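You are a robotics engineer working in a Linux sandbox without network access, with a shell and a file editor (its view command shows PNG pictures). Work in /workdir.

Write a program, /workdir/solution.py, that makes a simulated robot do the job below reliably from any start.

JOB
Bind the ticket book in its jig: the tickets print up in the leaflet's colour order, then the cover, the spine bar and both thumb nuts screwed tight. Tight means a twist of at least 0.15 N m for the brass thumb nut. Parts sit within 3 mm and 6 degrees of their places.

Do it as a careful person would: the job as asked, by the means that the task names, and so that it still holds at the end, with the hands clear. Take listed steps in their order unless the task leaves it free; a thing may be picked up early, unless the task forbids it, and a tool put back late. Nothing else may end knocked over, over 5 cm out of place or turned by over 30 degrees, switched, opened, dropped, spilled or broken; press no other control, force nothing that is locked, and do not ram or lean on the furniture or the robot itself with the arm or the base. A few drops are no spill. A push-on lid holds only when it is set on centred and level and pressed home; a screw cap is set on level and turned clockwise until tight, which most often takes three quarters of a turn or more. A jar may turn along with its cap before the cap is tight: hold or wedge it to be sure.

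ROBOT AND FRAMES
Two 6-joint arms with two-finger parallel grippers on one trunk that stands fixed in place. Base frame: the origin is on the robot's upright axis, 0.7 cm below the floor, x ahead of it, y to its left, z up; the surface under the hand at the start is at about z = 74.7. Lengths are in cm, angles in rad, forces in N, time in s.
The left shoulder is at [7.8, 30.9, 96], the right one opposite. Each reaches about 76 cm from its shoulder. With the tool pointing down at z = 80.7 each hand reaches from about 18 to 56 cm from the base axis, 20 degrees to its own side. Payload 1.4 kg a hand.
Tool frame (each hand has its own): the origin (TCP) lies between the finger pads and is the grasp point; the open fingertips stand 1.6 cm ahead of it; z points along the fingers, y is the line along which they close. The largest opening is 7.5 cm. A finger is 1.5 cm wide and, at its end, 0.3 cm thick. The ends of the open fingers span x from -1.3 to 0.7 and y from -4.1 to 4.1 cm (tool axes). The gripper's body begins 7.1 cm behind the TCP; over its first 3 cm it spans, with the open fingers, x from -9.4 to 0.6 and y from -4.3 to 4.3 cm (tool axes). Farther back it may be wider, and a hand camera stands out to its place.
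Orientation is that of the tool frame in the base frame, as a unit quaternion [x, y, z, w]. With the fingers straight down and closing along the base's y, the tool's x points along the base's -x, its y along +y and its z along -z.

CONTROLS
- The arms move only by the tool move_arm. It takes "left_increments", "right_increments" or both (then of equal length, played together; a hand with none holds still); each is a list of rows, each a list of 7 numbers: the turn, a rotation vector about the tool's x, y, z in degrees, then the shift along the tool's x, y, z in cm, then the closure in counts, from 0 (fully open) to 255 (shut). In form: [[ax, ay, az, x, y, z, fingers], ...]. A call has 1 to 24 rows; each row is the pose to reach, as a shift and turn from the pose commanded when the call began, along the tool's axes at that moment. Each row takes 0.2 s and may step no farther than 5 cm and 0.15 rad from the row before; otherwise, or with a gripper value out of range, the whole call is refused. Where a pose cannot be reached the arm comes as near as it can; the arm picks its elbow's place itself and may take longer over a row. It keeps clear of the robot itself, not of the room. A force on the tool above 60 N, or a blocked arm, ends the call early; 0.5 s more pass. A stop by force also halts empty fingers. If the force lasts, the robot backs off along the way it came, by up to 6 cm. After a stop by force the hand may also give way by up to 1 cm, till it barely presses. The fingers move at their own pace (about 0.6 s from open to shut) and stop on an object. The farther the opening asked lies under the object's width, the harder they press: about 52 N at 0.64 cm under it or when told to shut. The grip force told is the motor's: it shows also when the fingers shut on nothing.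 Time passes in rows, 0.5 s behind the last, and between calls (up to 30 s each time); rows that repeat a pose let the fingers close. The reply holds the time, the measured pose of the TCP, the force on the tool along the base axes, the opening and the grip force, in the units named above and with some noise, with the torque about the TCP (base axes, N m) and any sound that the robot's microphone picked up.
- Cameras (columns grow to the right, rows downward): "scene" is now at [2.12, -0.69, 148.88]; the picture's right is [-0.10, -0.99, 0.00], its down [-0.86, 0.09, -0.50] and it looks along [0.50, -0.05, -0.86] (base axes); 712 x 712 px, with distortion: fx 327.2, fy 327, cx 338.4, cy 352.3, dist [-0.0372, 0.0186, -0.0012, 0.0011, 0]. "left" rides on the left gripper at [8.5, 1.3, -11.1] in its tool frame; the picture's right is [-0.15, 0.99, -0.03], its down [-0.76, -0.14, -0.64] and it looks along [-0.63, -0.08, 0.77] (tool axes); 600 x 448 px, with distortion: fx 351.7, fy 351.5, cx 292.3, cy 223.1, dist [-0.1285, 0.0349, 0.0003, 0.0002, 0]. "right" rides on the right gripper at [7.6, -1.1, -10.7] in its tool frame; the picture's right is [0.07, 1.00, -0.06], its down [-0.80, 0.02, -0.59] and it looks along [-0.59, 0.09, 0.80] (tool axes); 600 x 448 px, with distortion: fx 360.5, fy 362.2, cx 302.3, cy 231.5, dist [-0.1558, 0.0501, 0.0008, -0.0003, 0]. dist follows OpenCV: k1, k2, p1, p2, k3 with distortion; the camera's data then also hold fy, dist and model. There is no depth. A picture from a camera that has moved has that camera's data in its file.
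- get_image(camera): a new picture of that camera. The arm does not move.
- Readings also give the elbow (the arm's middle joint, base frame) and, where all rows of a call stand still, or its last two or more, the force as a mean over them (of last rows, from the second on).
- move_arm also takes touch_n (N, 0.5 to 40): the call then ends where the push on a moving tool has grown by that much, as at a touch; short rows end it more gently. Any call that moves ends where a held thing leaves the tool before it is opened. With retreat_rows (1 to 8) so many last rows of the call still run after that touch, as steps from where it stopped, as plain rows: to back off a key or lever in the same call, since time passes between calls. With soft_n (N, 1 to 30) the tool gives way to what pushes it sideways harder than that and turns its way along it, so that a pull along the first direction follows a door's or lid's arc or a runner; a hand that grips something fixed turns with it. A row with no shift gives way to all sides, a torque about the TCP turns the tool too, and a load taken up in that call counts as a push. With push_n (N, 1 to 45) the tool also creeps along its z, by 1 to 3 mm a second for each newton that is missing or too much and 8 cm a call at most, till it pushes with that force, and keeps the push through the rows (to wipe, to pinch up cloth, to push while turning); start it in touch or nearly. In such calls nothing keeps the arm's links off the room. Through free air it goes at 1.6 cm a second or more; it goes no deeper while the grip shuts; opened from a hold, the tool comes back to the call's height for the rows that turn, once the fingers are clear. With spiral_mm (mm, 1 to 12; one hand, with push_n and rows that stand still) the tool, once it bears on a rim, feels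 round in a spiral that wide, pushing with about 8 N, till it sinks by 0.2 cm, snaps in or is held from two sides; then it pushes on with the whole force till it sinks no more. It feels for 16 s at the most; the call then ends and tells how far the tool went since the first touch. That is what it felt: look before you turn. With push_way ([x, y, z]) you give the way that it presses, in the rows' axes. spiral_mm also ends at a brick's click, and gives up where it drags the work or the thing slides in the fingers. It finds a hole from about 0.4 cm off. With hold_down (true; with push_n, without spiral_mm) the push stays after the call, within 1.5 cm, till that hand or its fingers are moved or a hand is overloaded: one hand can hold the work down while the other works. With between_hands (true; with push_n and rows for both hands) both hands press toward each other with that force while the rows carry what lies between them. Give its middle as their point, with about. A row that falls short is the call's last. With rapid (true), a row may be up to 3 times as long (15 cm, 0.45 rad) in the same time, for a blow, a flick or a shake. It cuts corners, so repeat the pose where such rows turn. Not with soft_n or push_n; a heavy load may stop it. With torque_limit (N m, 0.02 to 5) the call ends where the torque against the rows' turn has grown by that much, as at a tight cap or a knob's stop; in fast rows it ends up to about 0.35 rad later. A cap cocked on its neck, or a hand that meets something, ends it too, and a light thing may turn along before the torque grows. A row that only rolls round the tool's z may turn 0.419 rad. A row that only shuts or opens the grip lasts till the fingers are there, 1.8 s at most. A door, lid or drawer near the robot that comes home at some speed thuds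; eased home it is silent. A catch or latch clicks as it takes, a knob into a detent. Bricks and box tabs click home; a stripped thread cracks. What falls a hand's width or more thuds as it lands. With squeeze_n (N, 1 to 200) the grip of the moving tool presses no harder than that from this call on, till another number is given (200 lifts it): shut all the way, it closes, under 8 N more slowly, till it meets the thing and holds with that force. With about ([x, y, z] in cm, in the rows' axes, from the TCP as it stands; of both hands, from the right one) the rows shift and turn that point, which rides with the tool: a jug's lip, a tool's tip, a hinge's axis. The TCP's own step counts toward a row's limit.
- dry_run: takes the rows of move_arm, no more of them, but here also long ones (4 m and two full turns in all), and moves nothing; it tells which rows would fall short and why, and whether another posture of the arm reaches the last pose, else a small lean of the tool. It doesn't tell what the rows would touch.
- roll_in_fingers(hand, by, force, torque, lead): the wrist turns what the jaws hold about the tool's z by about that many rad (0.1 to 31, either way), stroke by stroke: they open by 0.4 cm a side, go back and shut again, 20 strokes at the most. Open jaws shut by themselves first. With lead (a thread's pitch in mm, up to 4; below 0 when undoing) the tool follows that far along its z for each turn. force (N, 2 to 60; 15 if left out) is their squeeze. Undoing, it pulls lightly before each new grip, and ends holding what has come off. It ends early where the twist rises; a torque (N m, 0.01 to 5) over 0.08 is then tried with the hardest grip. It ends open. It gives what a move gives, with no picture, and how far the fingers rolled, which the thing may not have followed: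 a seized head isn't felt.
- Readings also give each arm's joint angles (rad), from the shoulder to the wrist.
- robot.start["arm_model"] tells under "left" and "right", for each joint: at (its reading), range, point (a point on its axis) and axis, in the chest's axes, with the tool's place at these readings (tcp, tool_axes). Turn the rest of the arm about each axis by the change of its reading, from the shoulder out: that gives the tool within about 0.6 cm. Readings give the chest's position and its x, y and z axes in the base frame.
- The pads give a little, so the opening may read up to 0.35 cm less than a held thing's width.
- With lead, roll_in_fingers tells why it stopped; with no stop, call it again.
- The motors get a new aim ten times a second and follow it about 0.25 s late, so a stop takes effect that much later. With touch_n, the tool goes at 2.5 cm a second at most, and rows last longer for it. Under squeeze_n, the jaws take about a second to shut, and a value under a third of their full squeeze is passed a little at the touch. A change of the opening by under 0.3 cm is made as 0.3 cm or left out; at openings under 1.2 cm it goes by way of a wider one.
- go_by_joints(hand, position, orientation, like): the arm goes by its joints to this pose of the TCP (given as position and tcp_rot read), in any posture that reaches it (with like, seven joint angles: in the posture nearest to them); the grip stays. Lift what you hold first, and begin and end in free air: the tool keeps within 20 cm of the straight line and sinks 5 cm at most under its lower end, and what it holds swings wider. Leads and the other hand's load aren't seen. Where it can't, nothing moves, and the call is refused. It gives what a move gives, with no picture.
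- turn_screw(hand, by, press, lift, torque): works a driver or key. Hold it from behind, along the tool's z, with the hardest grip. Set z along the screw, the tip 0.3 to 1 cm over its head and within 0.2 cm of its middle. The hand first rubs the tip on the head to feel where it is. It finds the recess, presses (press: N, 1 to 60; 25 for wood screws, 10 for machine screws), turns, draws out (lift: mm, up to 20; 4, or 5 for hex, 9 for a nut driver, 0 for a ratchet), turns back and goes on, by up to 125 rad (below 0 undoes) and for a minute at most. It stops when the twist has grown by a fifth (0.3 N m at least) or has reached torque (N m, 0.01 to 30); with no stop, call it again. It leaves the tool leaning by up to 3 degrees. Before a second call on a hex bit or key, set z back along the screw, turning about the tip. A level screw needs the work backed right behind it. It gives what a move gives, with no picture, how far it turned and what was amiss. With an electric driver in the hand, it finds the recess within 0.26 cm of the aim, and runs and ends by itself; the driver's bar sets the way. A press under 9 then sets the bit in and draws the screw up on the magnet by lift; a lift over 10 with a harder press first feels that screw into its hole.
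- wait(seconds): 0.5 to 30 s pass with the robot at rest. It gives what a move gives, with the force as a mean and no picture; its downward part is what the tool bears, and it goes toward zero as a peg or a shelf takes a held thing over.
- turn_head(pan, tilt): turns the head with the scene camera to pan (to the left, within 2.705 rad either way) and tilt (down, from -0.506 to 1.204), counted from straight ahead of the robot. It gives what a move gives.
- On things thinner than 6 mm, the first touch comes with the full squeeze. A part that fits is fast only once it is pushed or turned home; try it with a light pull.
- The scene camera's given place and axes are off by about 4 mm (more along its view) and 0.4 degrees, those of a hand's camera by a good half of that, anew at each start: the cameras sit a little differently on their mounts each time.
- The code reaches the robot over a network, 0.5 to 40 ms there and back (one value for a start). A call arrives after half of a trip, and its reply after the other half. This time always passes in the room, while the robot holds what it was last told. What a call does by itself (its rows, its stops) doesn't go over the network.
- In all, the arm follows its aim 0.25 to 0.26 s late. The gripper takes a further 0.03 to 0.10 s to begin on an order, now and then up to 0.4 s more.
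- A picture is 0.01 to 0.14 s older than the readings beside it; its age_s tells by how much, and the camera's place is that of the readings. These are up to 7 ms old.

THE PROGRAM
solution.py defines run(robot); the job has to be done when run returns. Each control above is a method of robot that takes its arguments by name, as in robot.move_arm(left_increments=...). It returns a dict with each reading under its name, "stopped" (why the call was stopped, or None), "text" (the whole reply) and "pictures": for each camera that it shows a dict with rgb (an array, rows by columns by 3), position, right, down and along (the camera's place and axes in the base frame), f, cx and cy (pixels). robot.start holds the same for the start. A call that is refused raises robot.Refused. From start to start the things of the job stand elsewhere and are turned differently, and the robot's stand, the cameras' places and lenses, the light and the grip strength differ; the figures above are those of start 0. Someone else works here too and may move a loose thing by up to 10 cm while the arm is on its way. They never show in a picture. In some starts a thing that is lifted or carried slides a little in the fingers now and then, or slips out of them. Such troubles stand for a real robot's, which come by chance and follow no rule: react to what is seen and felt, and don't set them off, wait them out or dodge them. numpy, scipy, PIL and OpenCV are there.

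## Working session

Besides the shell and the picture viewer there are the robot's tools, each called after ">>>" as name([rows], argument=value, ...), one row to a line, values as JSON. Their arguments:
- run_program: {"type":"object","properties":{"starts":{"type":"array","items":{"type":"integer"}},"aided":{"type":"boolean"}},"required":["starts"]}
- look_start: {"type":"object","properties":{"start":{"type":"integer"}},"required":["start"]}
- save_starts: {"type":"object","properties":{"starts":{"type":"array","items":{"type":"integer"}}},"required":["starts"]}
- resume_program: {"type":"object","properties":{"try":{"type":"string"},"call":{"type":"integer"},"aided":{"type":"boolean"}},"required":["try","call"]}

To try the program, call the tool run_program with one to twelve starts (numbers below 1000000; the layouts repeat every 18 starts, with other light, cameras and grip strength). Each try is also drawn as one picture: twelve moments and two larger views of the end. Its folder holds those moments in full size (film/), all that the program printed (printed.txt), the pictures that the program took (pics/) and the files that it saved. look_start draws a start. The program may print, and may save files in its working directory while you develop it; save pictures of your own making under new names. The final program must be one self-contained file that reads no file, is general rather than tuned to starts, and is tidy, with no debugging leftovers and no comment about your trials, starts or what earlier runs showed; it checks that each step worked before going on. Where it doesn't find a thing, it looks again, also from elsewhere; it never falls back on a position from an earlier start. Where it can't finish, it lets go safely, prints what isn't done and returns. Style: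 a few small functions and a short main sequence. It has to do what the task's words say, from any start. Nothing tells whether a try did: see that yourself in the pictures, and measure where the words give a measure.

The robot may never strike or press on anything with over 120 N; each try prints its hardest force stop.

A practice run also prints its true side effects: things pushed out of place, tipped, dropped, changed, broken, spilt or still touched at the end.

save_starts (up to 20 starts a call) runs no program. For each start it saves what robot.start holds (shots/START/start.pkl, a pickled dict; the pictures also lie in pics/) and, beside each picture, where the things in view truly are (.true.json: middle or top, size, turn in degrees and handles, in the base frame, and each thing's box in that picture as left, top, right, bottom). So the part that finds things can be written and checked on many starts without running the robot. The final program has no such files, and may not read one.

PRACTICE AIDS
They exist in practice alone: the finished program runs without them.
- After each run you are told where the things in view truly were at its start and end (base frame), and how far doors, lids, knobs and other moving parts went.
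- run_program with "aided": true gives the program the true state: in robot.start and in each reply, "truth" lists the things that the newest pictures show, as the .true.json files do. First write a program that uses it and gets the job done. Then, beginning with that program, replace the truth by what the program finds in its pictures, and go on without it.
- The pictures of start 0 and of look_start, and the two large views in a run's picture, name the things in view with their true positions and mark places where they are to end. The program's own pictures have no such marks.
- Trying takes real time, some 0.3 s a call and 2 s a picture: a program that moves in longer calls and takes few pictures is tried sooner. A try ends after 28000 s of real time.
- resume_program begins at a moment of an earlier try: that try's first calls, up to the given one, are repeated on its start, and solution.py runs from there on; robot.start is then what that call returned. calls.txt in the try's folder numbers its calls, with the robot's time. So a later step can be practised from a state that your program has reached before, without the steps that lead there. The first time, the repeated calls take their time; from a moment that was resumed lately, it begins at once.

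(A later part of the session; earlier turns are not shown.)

View /workdir/my/a.png

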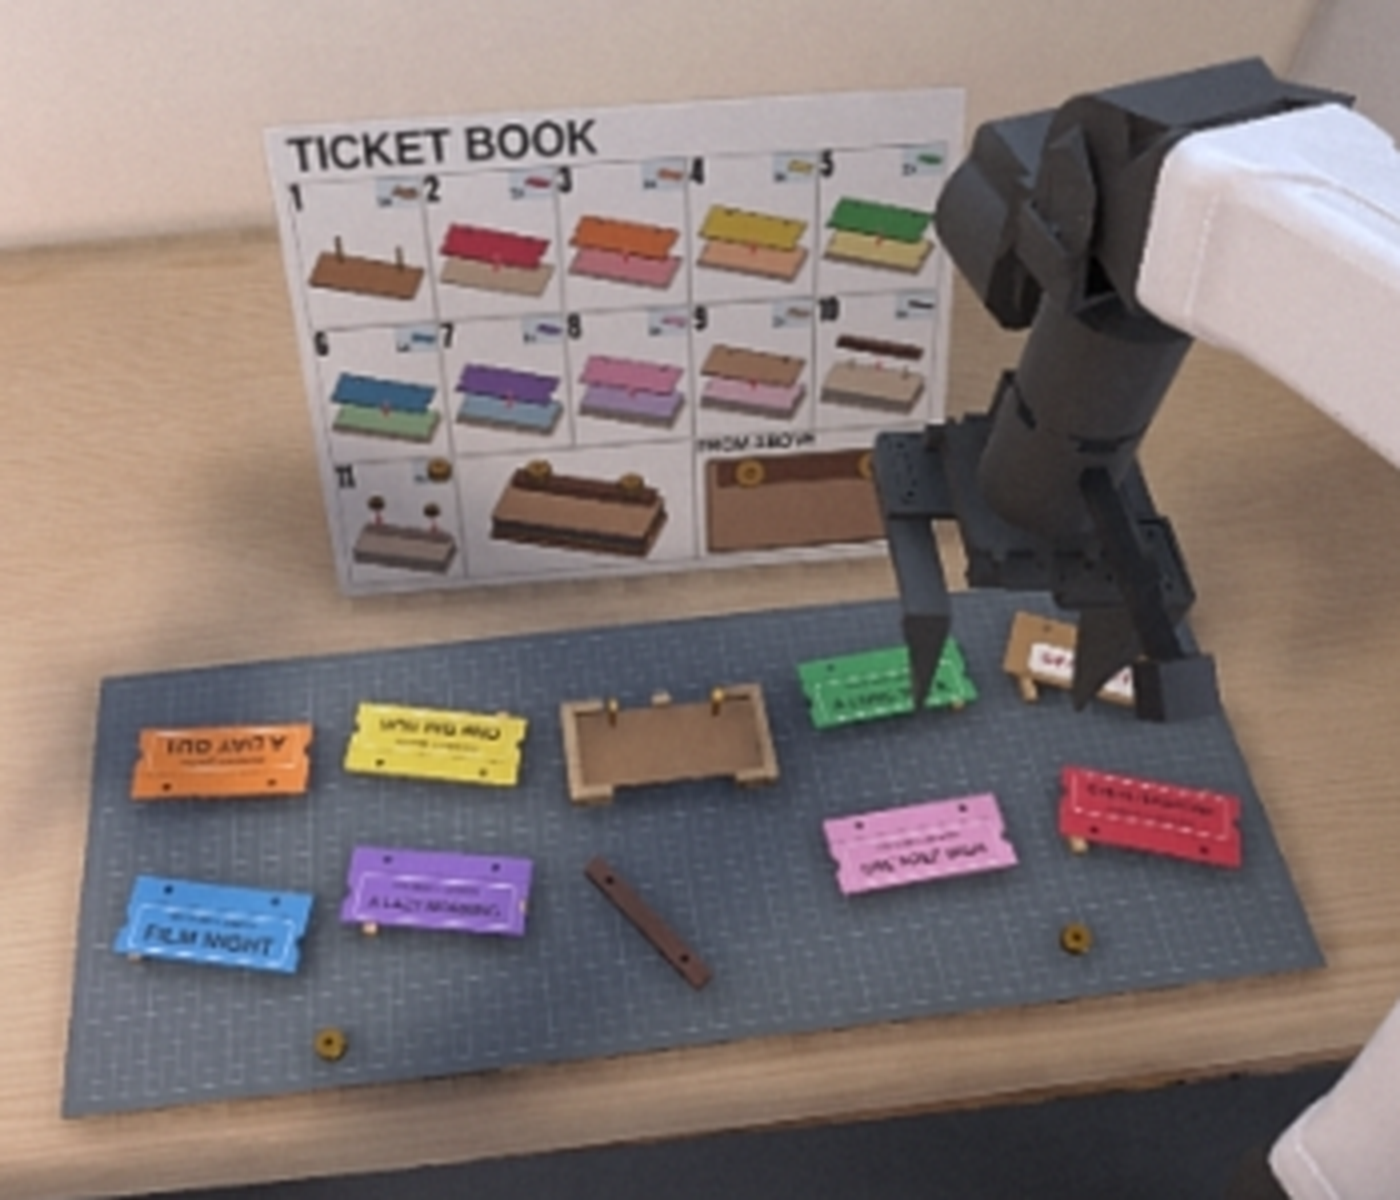

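View /workdir/my/b.png

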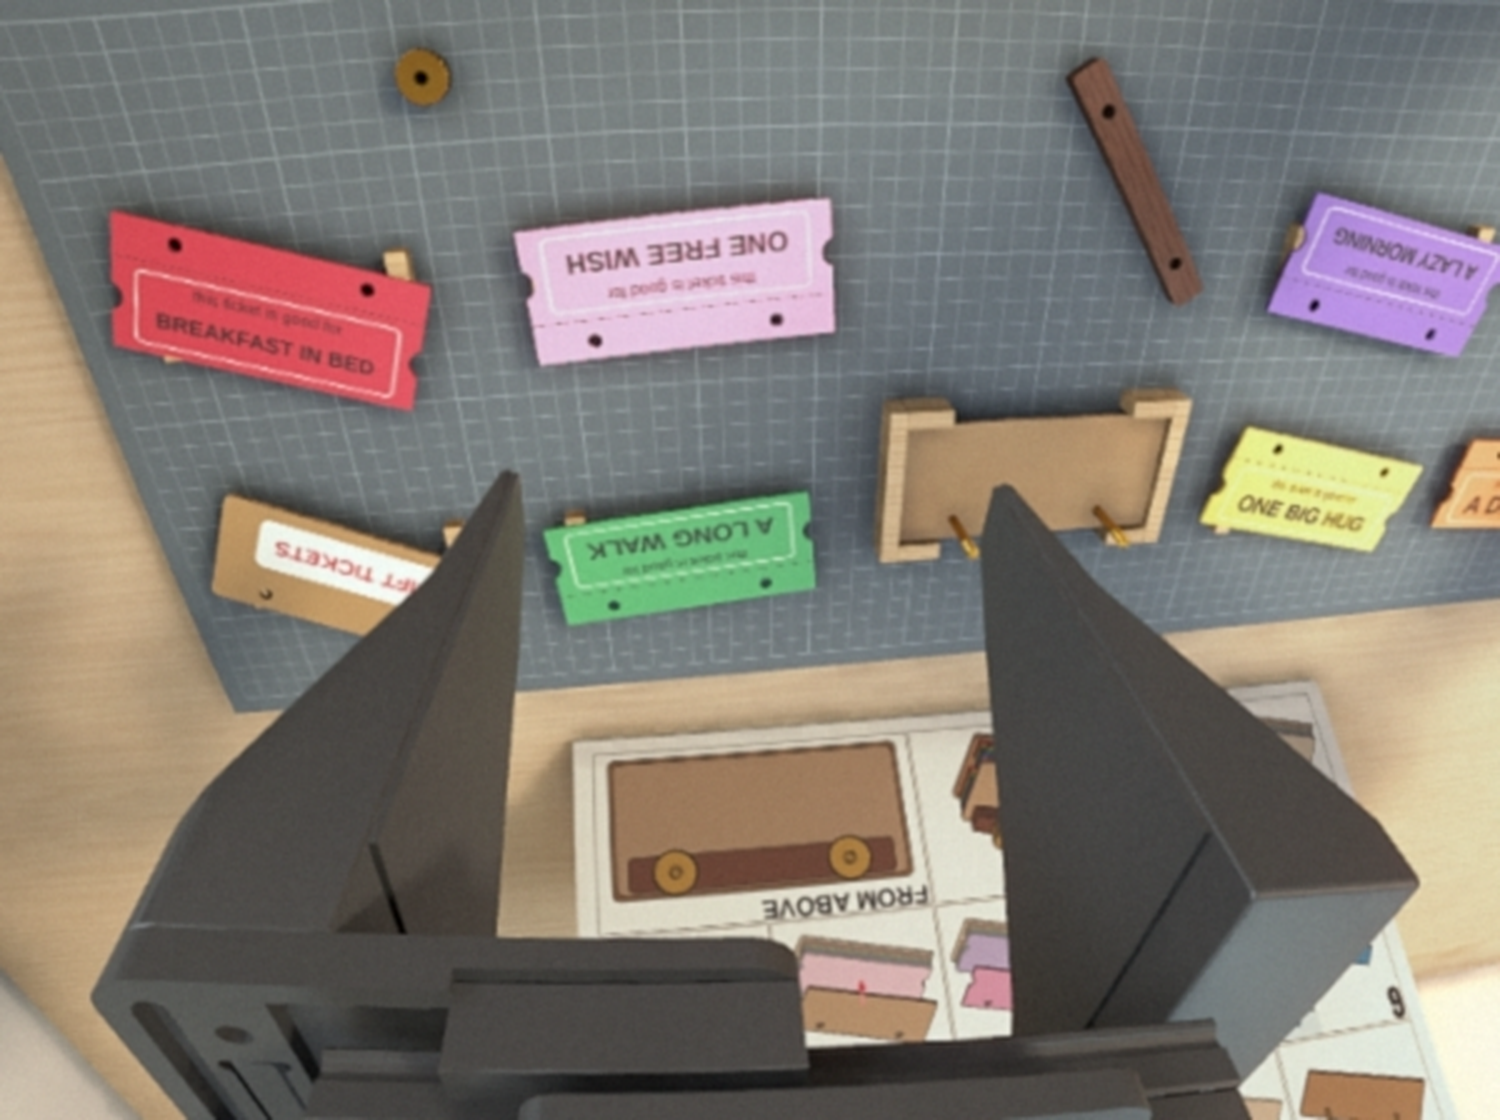

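```bash
cd /workdir; python3 -c "
from PIL import Image, ImageDraw
for k in range(3):
    W=Image.new('RGB',(712*3,712*2))
    for i in range(6):
        s=k*6+i
        im=Image.open(f'shots/{s}/pics/000_scene.png').convert('RGB'); ImageDraw.Draw(im).text((5,5),str(s),fill=(255,0,0))
        W.paste(im,((i%3)*712,(i//3)*712))
    W.save(f'my/all{k}.png')
"
python3 -c "
import json,pickle
for s in range(18):
    th={}
    st=pickle.load(open(f'shots/{s}/start.pkl','rb'))
    print('---',s,st['head pan, tilt'],st['left_position'],st['right_position'],st['pictures']['scene']['position'],st['chest position'])
    for c in ['scene','left','right']:
      t=json.load(open(f'shots/{s}/pics/000_{c}.true.json'))
      for x in t['things']:
        th[(x['name'],tuple(x['centre']))]=x
    for x in th.values():
      if s>=10 and 'gift' in x['name']: print('  ',x['name'][:6],x['centre'],x['yaw'],x['tilt'],end=';')
      elif s>=10 or 'leaflet' in x['name']: print('  ',x['name'],x['centre'],x['size'],x['yaw'],x['tilt'])
"
```

```text
--- 0 [-0.101, 1.042] [28.0, 43.86, 97.32] [33.0, -21.39, 97.52] [  2.12  -0.69 148.88] [-0.01, -0.01, 96.01]
   ticket book leaflet [67.4, -7.3, 87.9] [42.0, 19.3, 26.5] -91.0 0
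--- 1 [-0.141, 1.101] [28.72, 16.92, 100.5] [30.62, -12.82, 97.36] [  1.69  -0.89 148.49] [0.01, 0.0, 96.01]
   ticket book leaflet [70.1, -7.2, 87.7] [42.0, 19.3, 26.5] -105.0 0
--- 2 [0.038, 0.883] [27.42, 44.47, 97.46] [28.16, -17.63, 102.99] [  3.12   0.29 150.03] [0.01, 0.01, 96.01]
--- 3 [0.017, 1.002] [25.79, 47.09, 96.11] [30.4, -13.32, 100.63] [2.5000e+00 1.2000e-01 1.4905e+02] [-0.0, -0.01, 96.01]
--- 4 [-0.176, 1.038] [28.08, 43.49, 96.34] [34.8, -18.88, 96.45] [  2.08  -1.18 148.9 ] [0.0, -0.0, 96.0]
   ticket book leaflet [75.4, -16.9, 86.8] [42.0, 19.3, 26.5] -99.0 0
--- 5 [-0.211, 1.073] [29.13, 41.67, 96.82] [35.71, -26.89, 97.13] [  1.79  -1.37 148.67] [0.01, 0.0, 96.0]
   ticket book leaflet [69.8, -0.8, 87.4] [42.0, 19.3, 26.5] -95.0 0
--- 6 [0.112, 0.958] [24.56, 48.43, 100.07] [27.96, -43.97, 97.49] [  2.64   0.82 149.47] [0.02, -0.02, 96.0]
--- 7 [0.274, 0.909] [33.73, 29.91, 98.36] [29.41, -41.05, 95.57] [  2.69   2.05 149.84] [-0.01, 0.02, 95.99]
--- 8 [0.01, 1.127] [35.17, 17.99, 95.92] [26.75, -45.74, 99.66] [1.5700e+00 6.0000e-02 1.4833e+02] [-0.01, 0.01, 96.01]
   ticket book leaflet [74.2, 9.5, 86.3] [42.0, 19.3, 26.5] -86.0 0
--- 9 [-0.016, 1.117] [31.12, 12.53, 97.21] [28.92, -16.46, 100.72] [ 1.650e+00 -1.000e-01  1.484e+02] [0.02, -0.0, 96.0]
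--- 10 [0.192, 1.201] [29.25, 42.32, 97.55] [31.48, -35.58, 97.16] [  0.94   1.08 147.9 ] [-0.01, -0.0, 96.0]
   red gi [43.4, 42.1, 76.5] 68.0 0;   orange [37.6, -2.5, 76.5] 118.0 0;   yellow [45.0, 28.5, 76.5] 112.0 0;   green  [48.0, -0.9, 76.5] 94.0 0;   blue g [39.2, -16.5, 76.5] 119.0 0;   purple [49.3, -14.8, 76.5] -105.0 0;   pink g [32.4, 41.0, 76.5] 95.0 0;   ticket book cover [34.7, 26.9, 76.5] [11.1, 5.0, 0.2] 81.0 0
   spine bar [32.3, 12.0, 76.0] [10.2, 1.3, 0.7] 80.0 0
   brass thumb nut [32.2, -8.8, 76.1] [1.7, 1.7, 0.9] 170.0 0
   brass thumb nut [36.0, 16.8, 76.1] [1.7, 1.7, 0.9] -40.0 0
   grey project board [39.9, 12.9, 75.9] [73.9, 29.6, 2.3] -84.0 0
   ticket book back [44.5, 13.4, 78.0] [11.5, 5.4, 3.1] -84.0 0
--- 11 [-0.227, 1.114] [30.74, 37.69, 96.64] [27.61, -31.48, 99.7] [  1.52  -1.41 148.42] [-0.01, 0.02, 96.0]
   red gi [43.1, -40.0, 75.9] -116.0 0;   orange [44.5, -26.2, 75.9] 85.0 0;   yellow [55.5, -26.7, 75.9] 85.0 0;   green  [48.0, 19.9, 75.9] -81.0 0;   blue g [46.6, 5.9, 75.9] 79.0 0;   purple [59.5, 18.8, 75.9] 72.0 0;   pink g [54.5, -41.4, 75.9] 113.0 0;   ticket book cover [58.6, 4.8, 76.0] [11.7, 5.3, 0.2] 87.0 0
   spine bar [36.8, -23.5, 75.4] [10.8, 1.4, 0.8] 84.0 0
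   brass thumb nut [50.4, -1.2, 75.5] [1.8, 1.8, 1.0] -125.0 0
   brass thumb nut [65.6, -6.2, 75.5] [1.8, 1.8, 1.0] -76.0 0
   grey project board [49.9, -10.5, 75.3] [78.2, 31.3, 2.4] -94.0 0
   ticket book back [54.8, -10.9, 77.5] [12.1, 5.7, 3.3] -94.0 0
--- 12 [0.265, 1.086] [33.16, 21.71, 99.38] [29.45, -40.78, 96.81] [  1.64   1.69 148.59] [0.0, 0.0, 95.98]
   red gi [37.2, -17.0, 76.0] -82.0 0;   orange [44.7, 41.9, 76.0] -89.0 0;   yellow [33.3, 41.1, 76.0] -92.0 0;   green  [36.8, -3.1, 76.0] -51.0 0;   blue g [48.8, -16.5, 76.0] -68.0 0;   purple [45.9, 27.3, 76.0] 102.0 0;   pink g [34.4, 26.4, 76.0] 122.0 0;   ticket book cover [48.4, -2.3, 76.1] [11.2, 5.1, 0.2] 97.0 0
   spine bar [33.0, 10.4, 75.6] [10.3, 1.3, 0.7] -94.0 0
   brass thumb nut [51.8, 24.1, 75.7] [1.7, 1.7, 0.9] -54.0 0
   brass thumb nut [26.3, 8.1, 75.7] [1.7, 1.7, 0.9] 106.0 0
   grey project board [39.9, 12.3, 75.4] [74.8, 29.9, 2.3] -86.0 0
   ticket book back [44.6, 12.6, 77.5] [11.6, 5.4, 3.2] -86.0 0
--- 13 [-0.098, 1.047] [30.13, 13.89, 101.34] [30.47, -13.12, 96.48] [  2.09  -0.66 148.84] [-0.02, -0.01, 96.0]
   red gi [54.7, 24.3, 75.3] -109.0 0;   orange [35.7, -34.8, 75.3] 81.0 0;   yellow [49.5, -21.7, 75.3] 85.0 0;   green  [47.5, -37.0, 75.3] -82.0 0;   blue g [43.3, 25.9, 75.3] -94.0 0;   purple [53.5, 9.6, 75.3] 96.0 0;   pink g [37.8, -20.5, 75.3] 105.0 0;   ticket book cover [41.3, 10.9, 75.4] [11.9, 5.4, 0.2] -97.0 0
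   spine bar [61.1, 4.9, 74.8] [10.9, 1.4, 0.8] -87.0 0
   brass thumb nut [31.3, 8.0, 74.9] [1.8, 1.8, 1.0] -162.0 0
   brass thumb nut [35.8, -12.8, 74.9] [1.8, 1.8, 1.0] -134.0 0
   grey project board [44.0, -5.4, 74.7] [79.3, 31.7, 2.5] -97.0 0
   ticket book back [48.9, -6.0, 76.9] [12.3, 5.7, 3.4] -97.0 0
--- 14 [0.075, 1.058] [28.83, 27.21, 101.8] [29.5, -40.56, 96.91] [  2.03   0.5  148.77] [0.02, -0.0, 95.99]
   red gi [49.8, -4.8, 76.0] 99.0 0;   orange [38.3, -5.5, 76.0] -71.0 0;   yellow [39.7, -20.1, 76.0] -91.0 0;   green  [45.7, 39.4, 76.0] -83.0 0;   blue g [35.9, 24.1, 76.0] -114.0 0;   purple [50.8, -19.4, 76.0] -82.0 0;   pink g [35.2, 38.7, 76.0] -68.0 0;   ticket book cover [46.9, 25.5, 76.0] [11.3, 5.1, 0.2] -75.0 0
   spine bar [57.0, -7.9, 75.5] [10.4, 1.3, 0.8] 100.0 0
   brass thumb nut [35.0, 2.6, 75.6] [1.7, 1.7, 0.9] 135.0 0
   brass thumb nut [39.8, 39.2, 75.6] [1.7, 1.7, 0.9] 180.0 0
   grey project board [41.5, 9.5, 75.4] [75.3, 30.1, 2.4] -86.0 0
   ticket book back [46.2, 9.8, 77.5] [11.7, 5.5, 3.2] -86.0 0
--- 15 [0.204, 0.963] [29.3, 15.57, 101.84] [28.48, -42.37, 98.97] [  2.5    1.47 149.43] [0.01, 0.01, 95.99]
   red gi [42.7, 34.6, 75.6] -82.0 0;   orange [38.4, -23.2, 75.6] 87.0 0;   yellow [41.3, 20.4, 75.6] -82.0 0;   green  [50.0, -10.0, 75.6] 93.0 0;   blue g [53.3, 33.9, 75.6] 107.0 0;   purple [52.7, 19.5, 75.6] 90.0 0;   pink g [48.9, -24.3, 75.6] 86.0 0;   ticket book cover [39.6, -8.8, 75.7] [11.2, 5.1, 0.2] -97.0 0
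   spine bar [55.5, -16.3, 75.2] [10.3, 1.3, 0.7] 85.0 0
   brass thumb nut [42.2, 4.3, 75.3] [1.7, 1.7, 0.9] -128.0 0
   brass thumb nut [31.4, 2.9, 75.3] [1.7, 1.7, 0.9] -73.0 0
   grey project board [44.6, 5.5, 75.0] [75.0, 30.0, 2.3] -95.0 0
   ticket book back [49.2, 5.2, 77.1] [11.6, 5.4, 3.2] -95.0 0
--- 16 [-0.119, 0.881] [26.64, 4.89, 100.47] [32.55, -22.09, 95.99] [  3.08  -0.92 150.05] [0.01, -0.0, 96.01]
   red gi [40.8, -37.3, 74.9] -108.0 0;   orange [41.8, 6.5, 74.9] -79.0 0;   yellow [51.7, -23.8, 74.9] 91.0 0;   green  [52.1, 6.5, 74.9] -73.0 0;   blue g [52.9, 20.3, 74.9] -104.0 0;   purple [41.1, 20.4, 74.9] 106.0 0;   pink g [40.8, -23.4, 74.9] -100.0 0;   ticket book cover [51.4, -37.0, 75.0] [11.2, 5.0, 0.2] -106.0 0
   spine bar [40.4, -13.1, 74.5] [10.3, 1.3, 0.7] -174.0 0
   brass thumb nut [41.3, -9.4, 74.6] [1.7, 1.7, 0.9] -86.0 0
   brass thumb nut [58.5, -1.1, 74.6] [1.7, 1.7, 0.9] -174.0 0
   grey project board [45.2, -8.4, 74.3] [74.7, 29.9, 2.3] -91.0 0
   ticket book back [49.9, -8.4, 76.4] [11.6, 5.4, 3.2] -91.0 0
--- 17 [0.155, 0.955] [31.2, 24.25, 99.36] [29.35, -40.7, 96.64] [  2.62   1.14 149.5 ] [-0.01, -0.01, 95.99]
   red gi [37.7, -7.2, 75.7] -103.0 0;   orange [36.5, -21.8, 75.7] 95.0 0;   yellow [40.1, 24.0, 75.7] 89.0 0;   green  [49.6, -8.4, 75.7] 85.0 0;   blue g [52.2, 23.4, 75.7] 99.0 0;   purple [48.6, -23.4, 75.7] -98.0 0;   pink g [53.3, 38.3, 75.7] 65.0 0;   ticket book cover [41.5, 39.1, 75.8] [11.8, 5.3, 0.2] -89.0 0
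   spine bar [28.4, 8.3, 75.3] [10.8, 1.4, 0.8] -103.0 0
   brass thumb nut [54.0, 15.1, 75.3] [1.8, 1.8, 1.0] 17.0 0
   brass thumb nut [28.7, -22.2, 75.3] [1.8, 1.8, 1.0] 159.0 0
   grey project board [43.7, 8.0, 75.1] [78.4, 31.3, 2.4] -94.0 0
   ticket book back [48.6, 7.6, 77.3] [12.1, 5.7, 3.3] -94.0 0
```

View /workdir/my/all0.png

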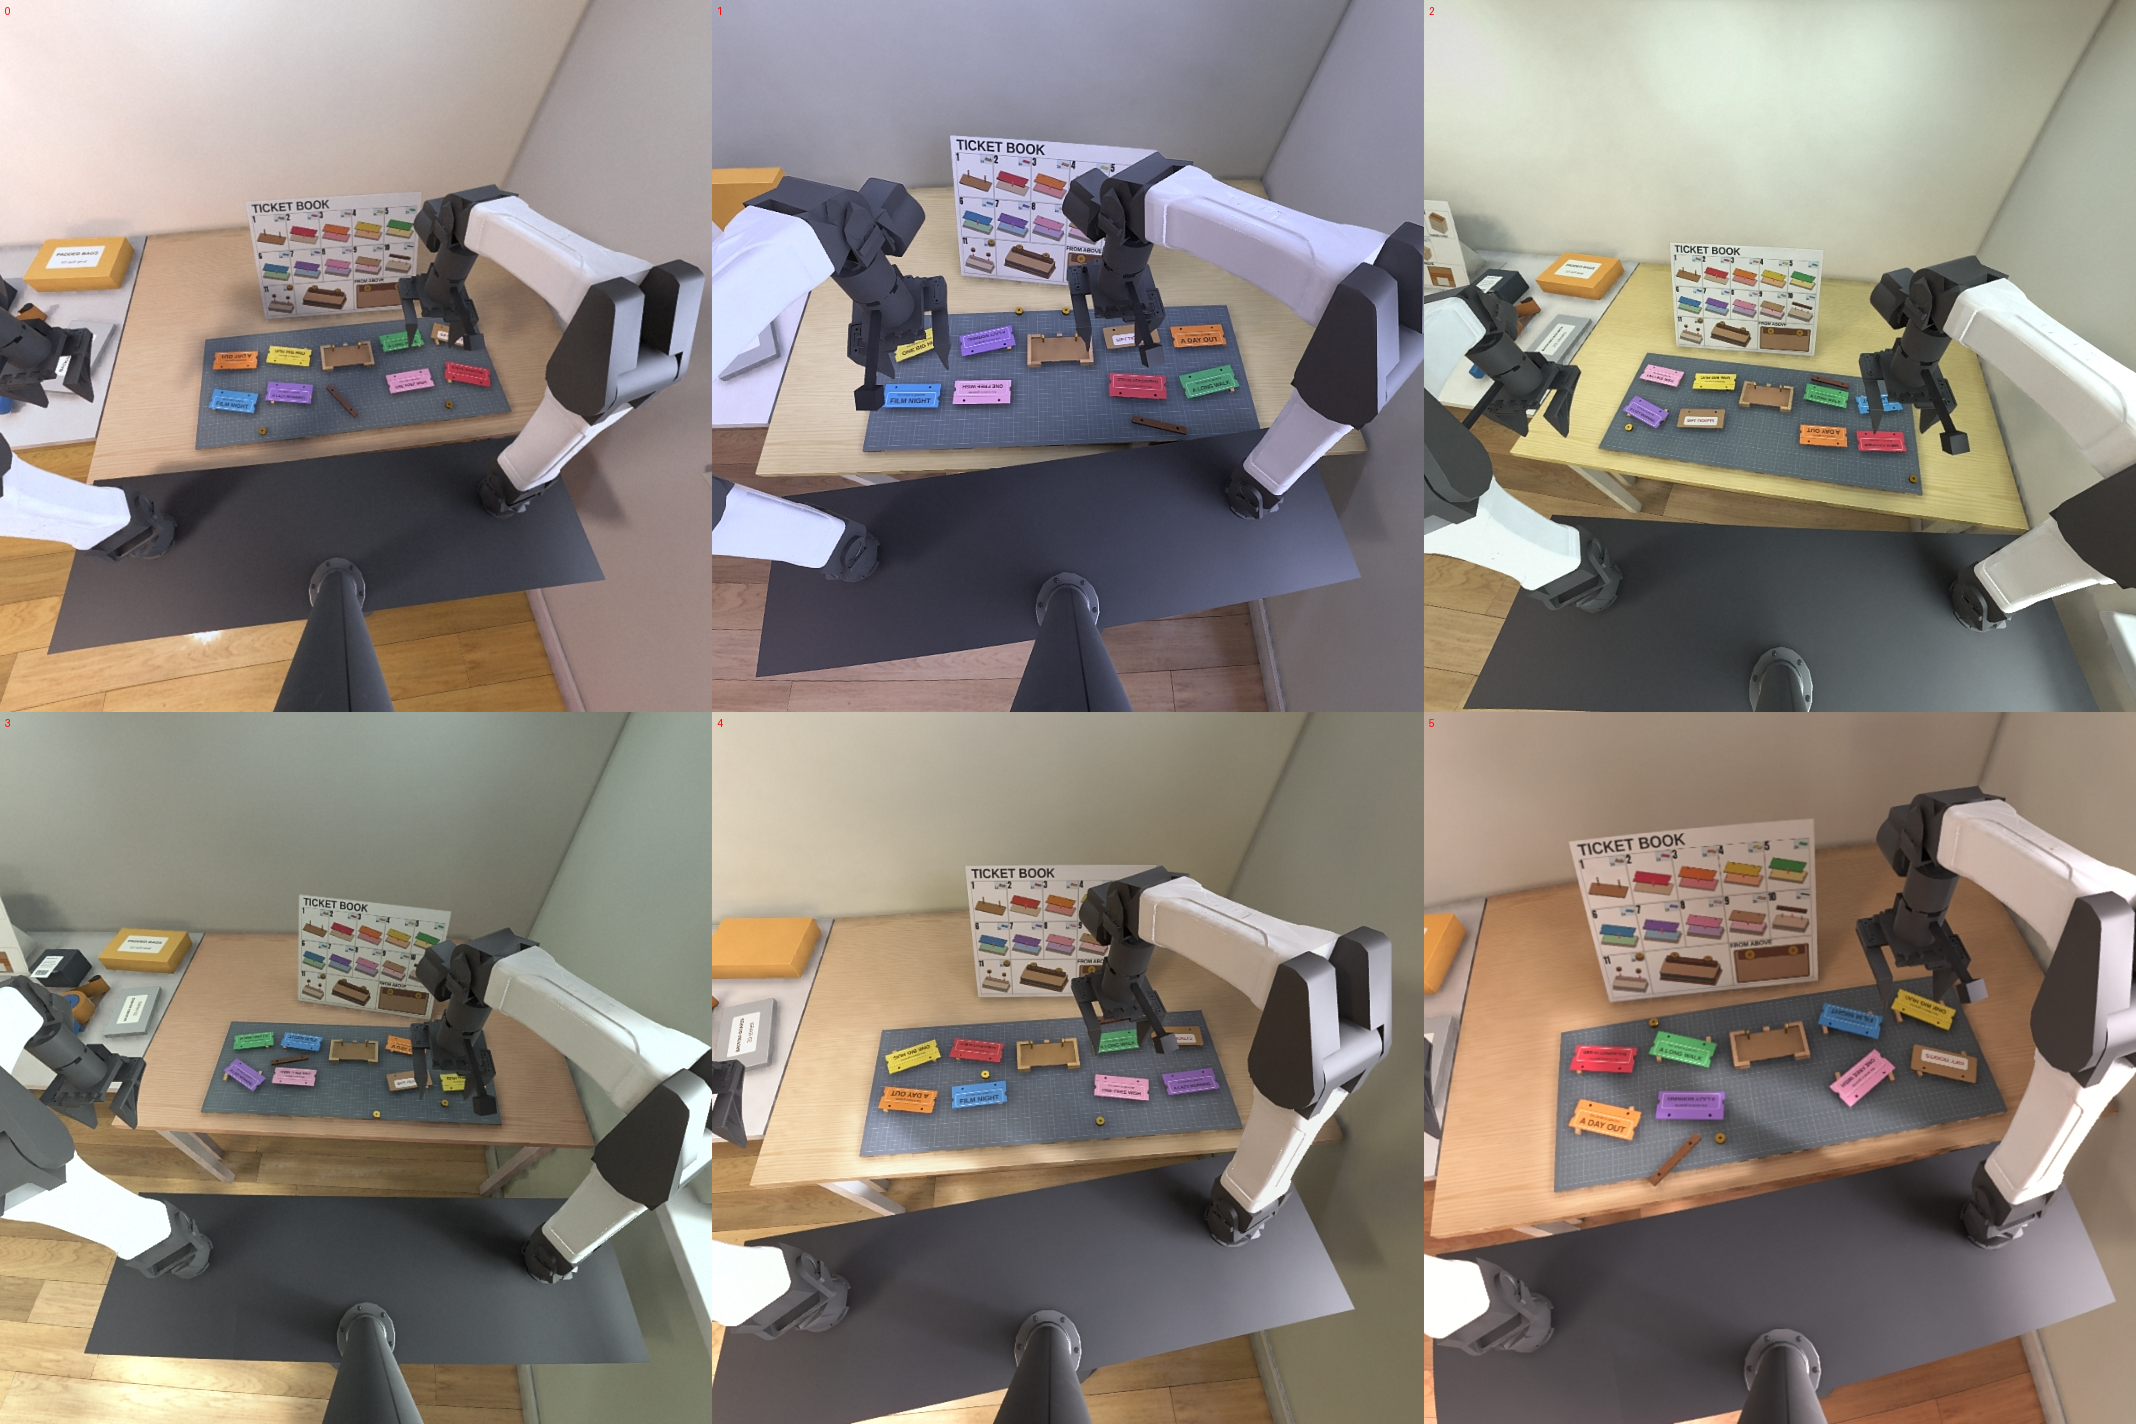

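View /workdir/my/all1.png

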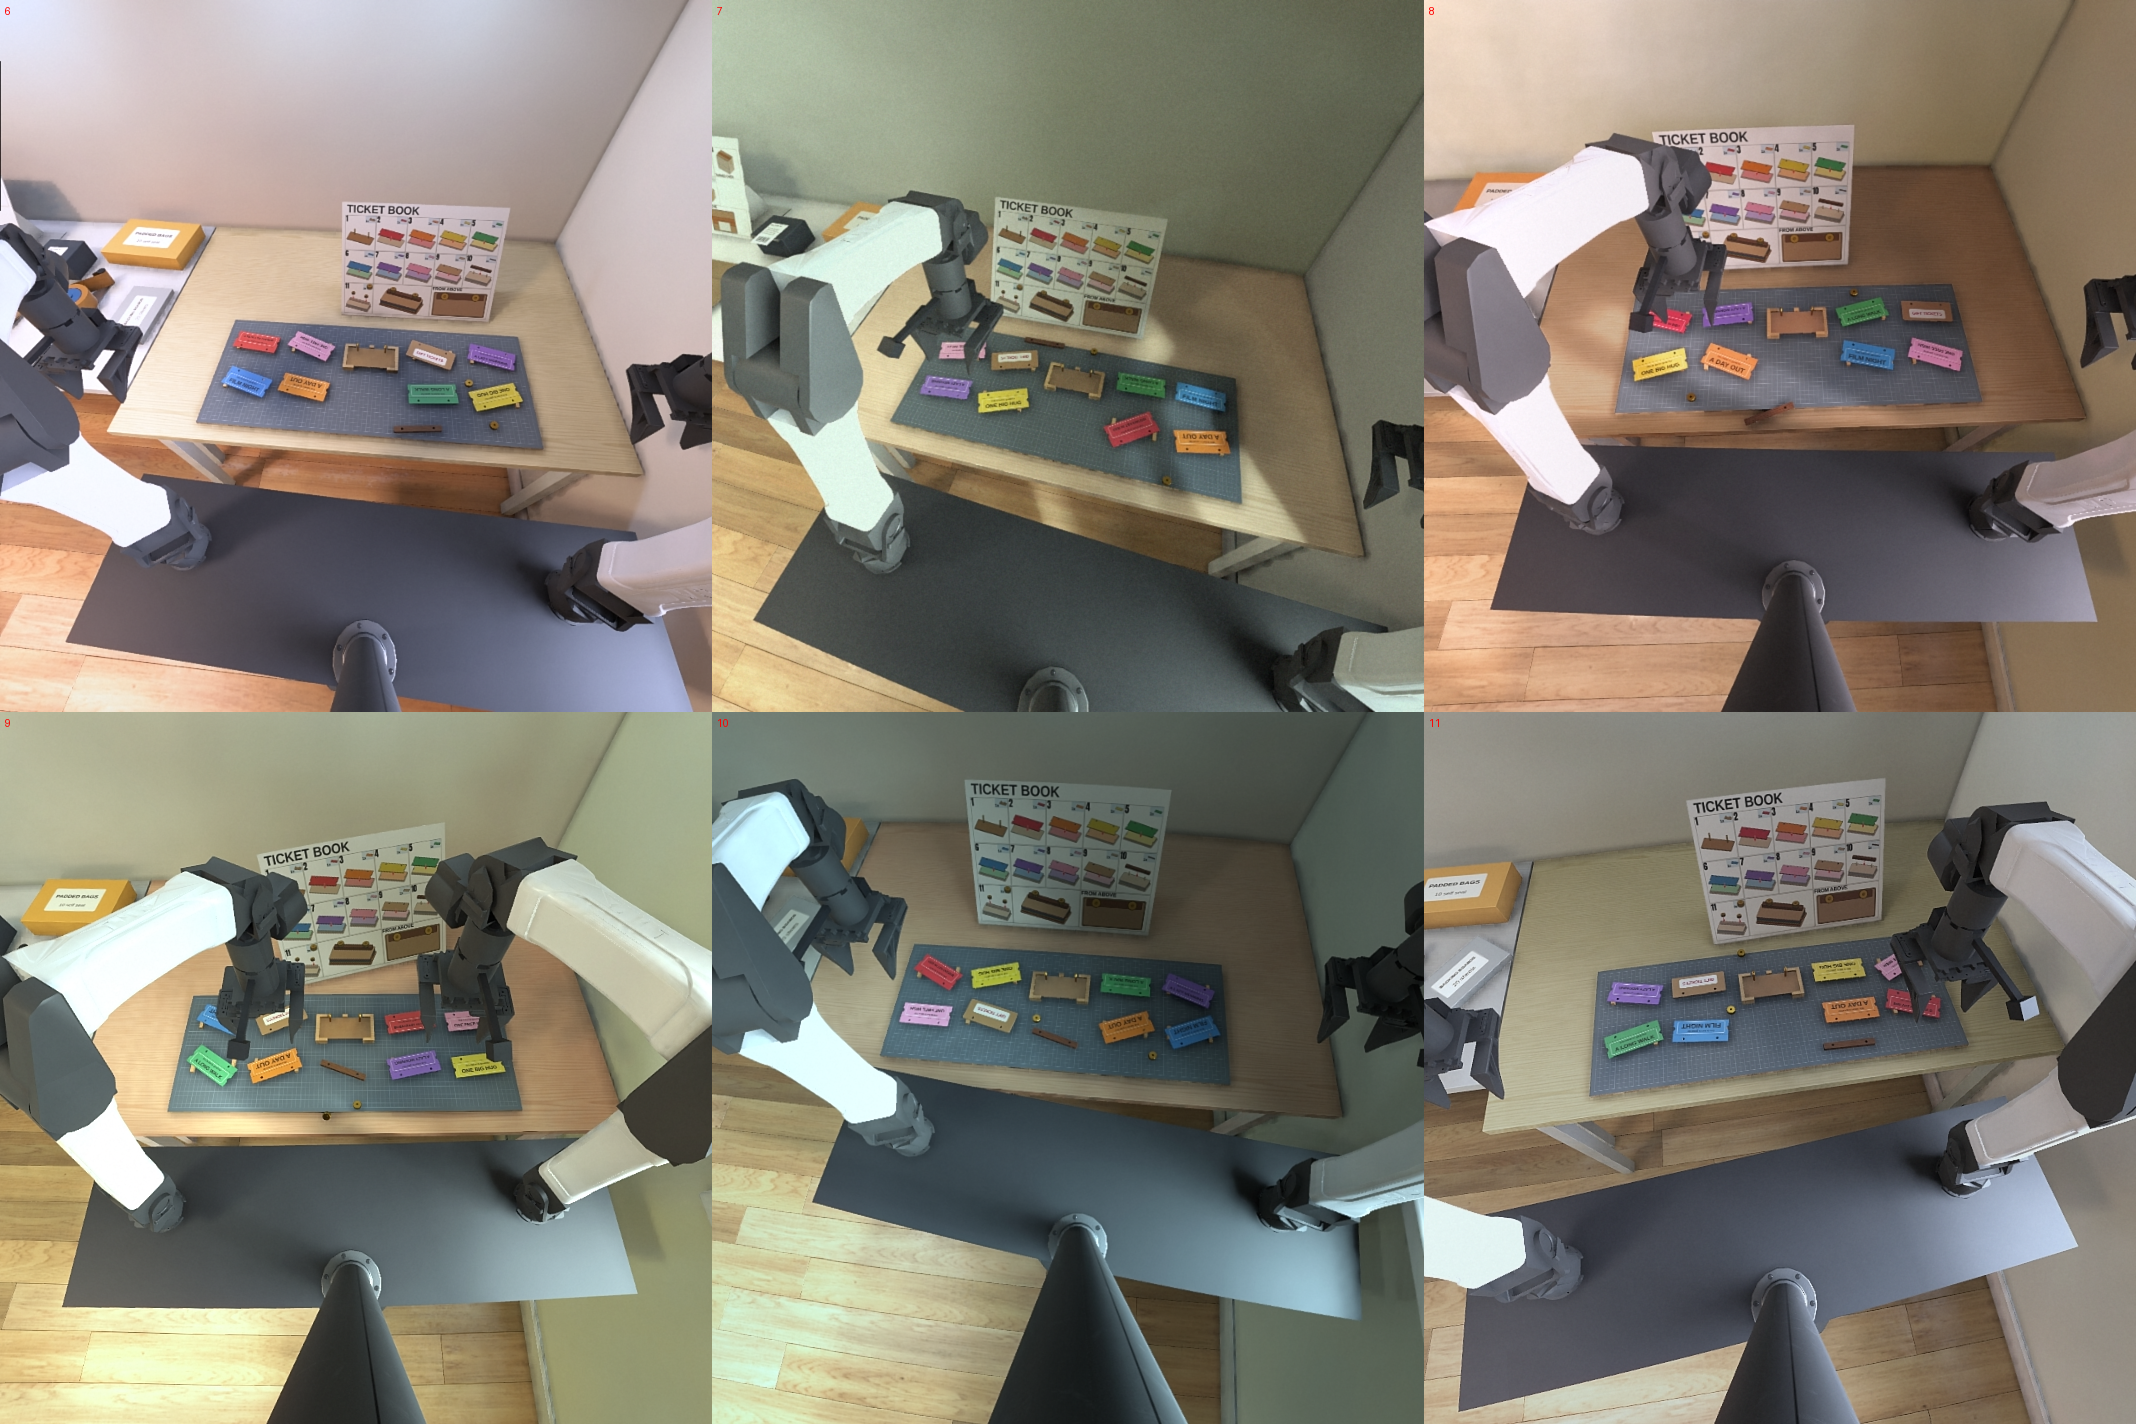

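View /workdir/my/all2.png

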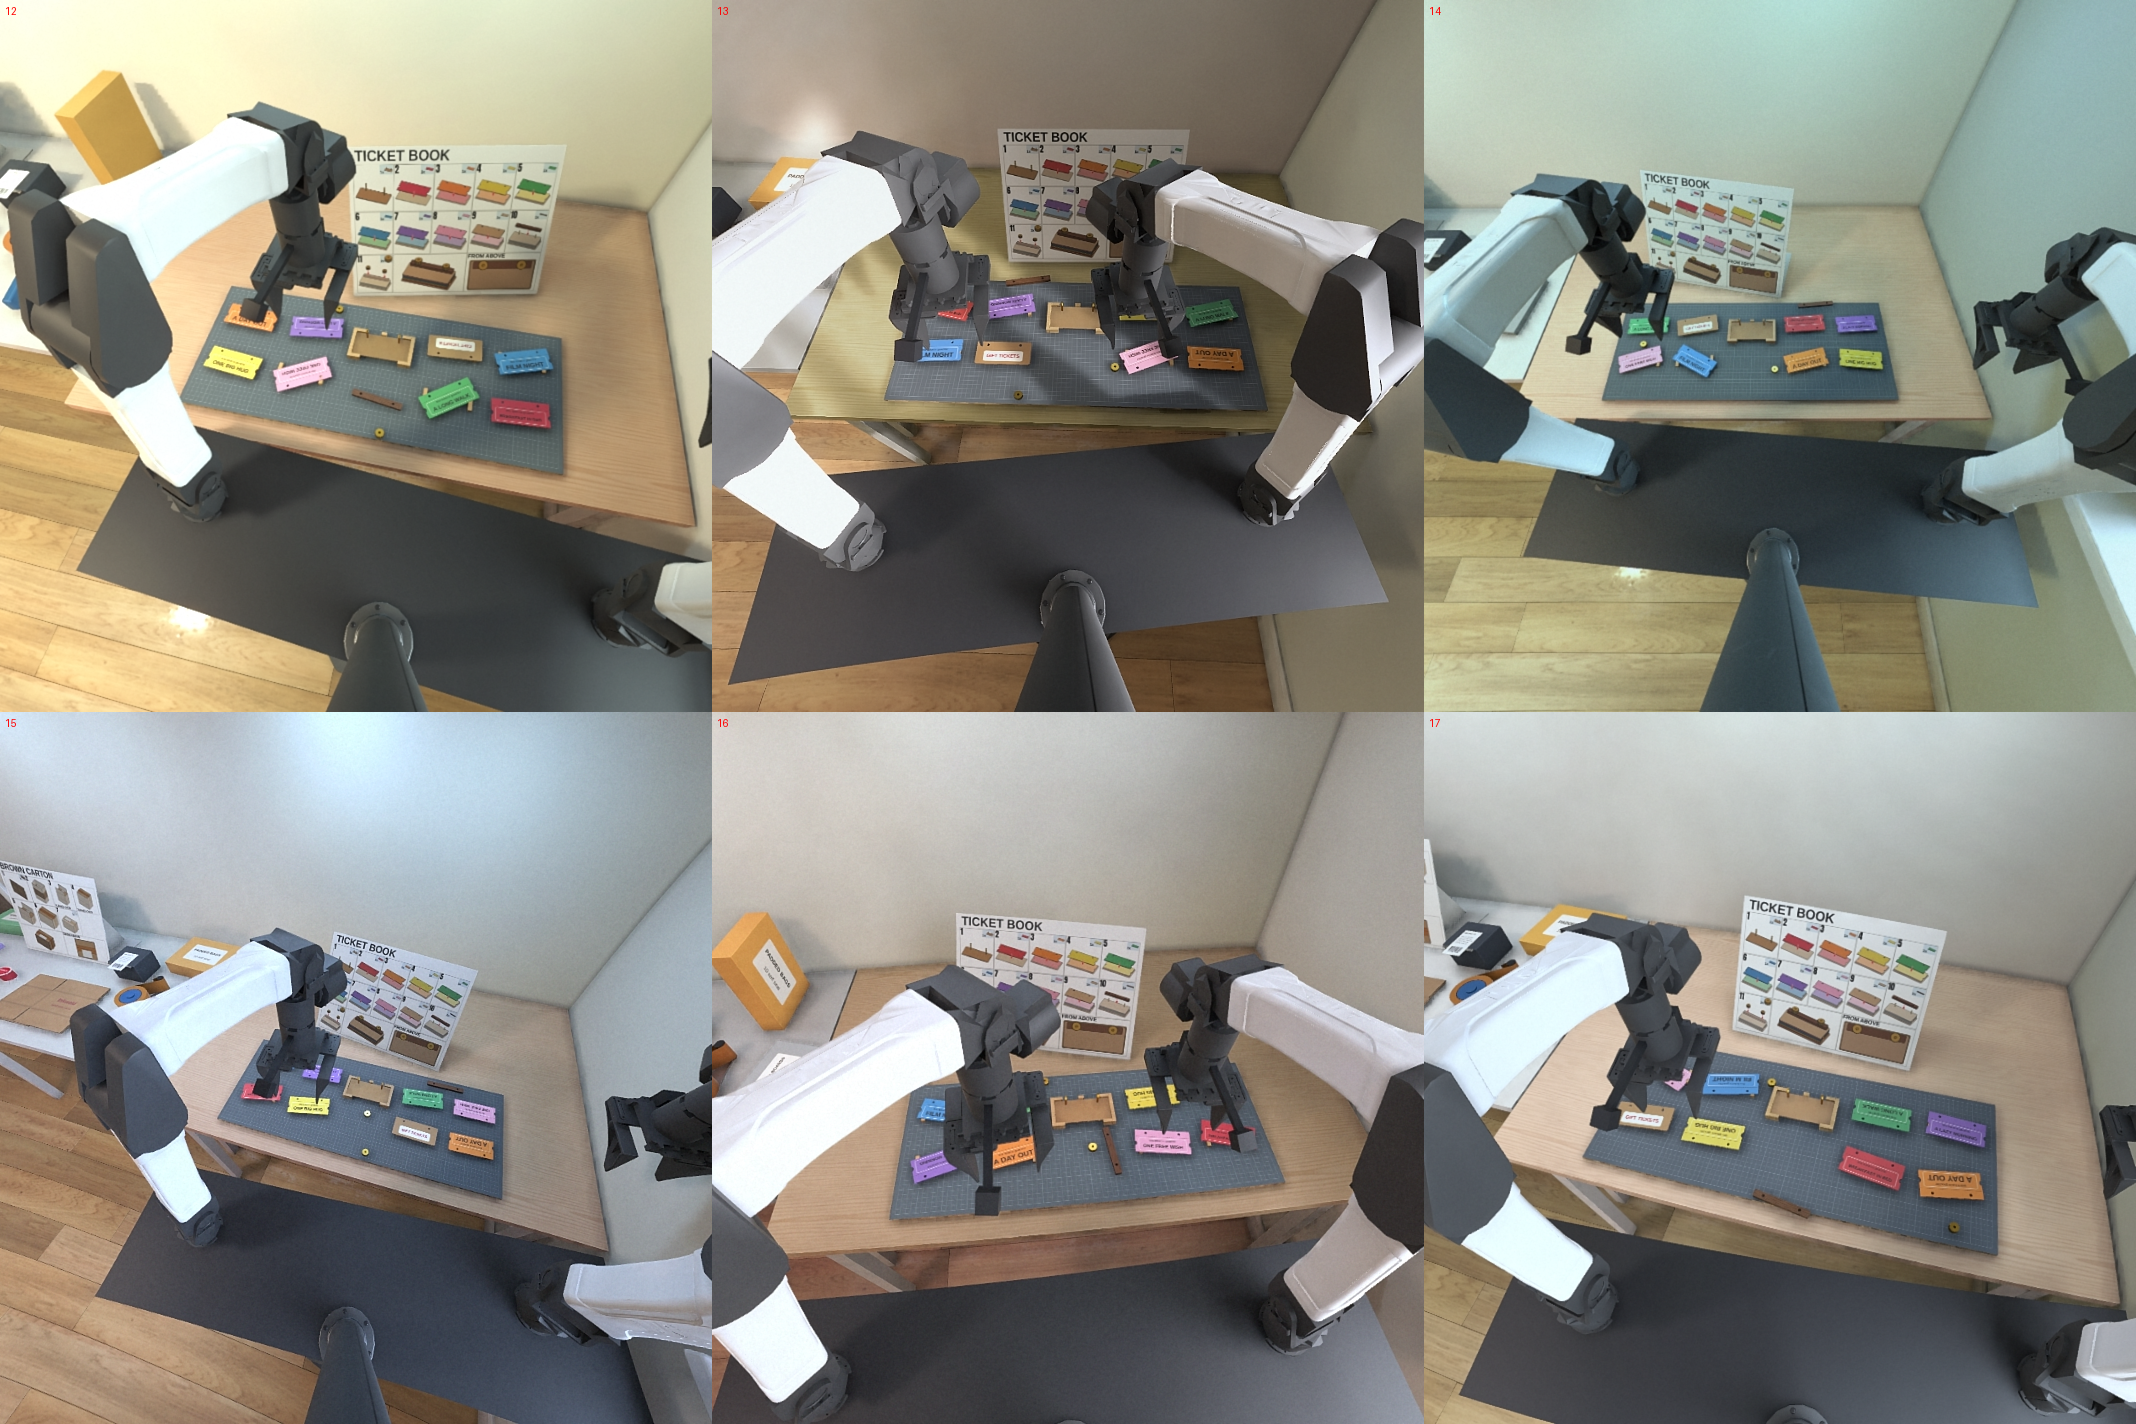

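>>> save_starts(starts=[18,19,20,21,22,23,24,25,26,27,28,29,30,31,32,33,34,35,39,57])

```text
shots/18: start.pkl, pics/000_scene.true.json, pics/000_right.true.json, pics/000_left.true.json
shots/19: start.pkl, pics/000_scene.true.json, pics/000_right.true.json, pics/000_left.true.json
shots/20: start.pkl, pics/000_scene.true.json, pics/000_right.true.json, pics/000_left.true.json
shots/21: start.pkl, pics/000_scene.true.json, pics/000_right.true.json, pics/000_left.true.json
shots/22: start.pkl, pics/000_scene.true.json, pics/000_right.true.json, pics/000_left.true.json
shots/23: start.pkl, pics/000_scene.true.json, pics/000_right.true.json, pics/000_left.true.json
shots/24: start.pkl, pics/000_scene.true.json, pics/000_right.true.json, pics/000_left.true.json
shots/25: start.pkl, pics/000_scene.true.json, pics/000_right.true.json, pics/000_left.true.json
shots/26: start.pkl, pics/000_scene.true.json, pics/000_right.true.json, pics/000_left.true.json
shots/27: start.pkl, pics/000_scene.true.json, pics/000_right.true.json, pics/000_left.true.json
shots/28: start.pkl, pics/000_scene.true.json, pics/000_right.true.json, pics/000_left.true.json
shots/29: start.pkl, pics/000_scene.true.json, pics/000_right.true.json, pics/000_left.true.json
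shots/30: start.pkl, pics/000_scene.true.json, pics/000_right.true.json, pics/000_left.true.json
shots/31: start.pkl, pics/000_scene.true.json, pics/000_right.true.json, pics/000_left.true.json
shots/32: start.pkl, pics/000_scene.true.json, pics/000_right.true.json, pics/000_left.true.json
shots/33: start.pkl, pics/000_scene.true.json, pics/000_right.true.json, pics/000_left.true.json
shots/34: start.pkl, pics/000_scene.true.json, pics/000_right.true.json, pics/000_left.true.json
shots/35: start.pkl, pics/000_scene.true.json, pics/000_right.true.json, pics/000_left.true.json
shots/39: start.pkl, pics/000_scene.true.json, pics/000_right.true.json, pics/000_left.true.json
shots/57: start.pkl, pics/000_scene.true.json, pics/000_right.true.json, pics/000_left.true.json
```

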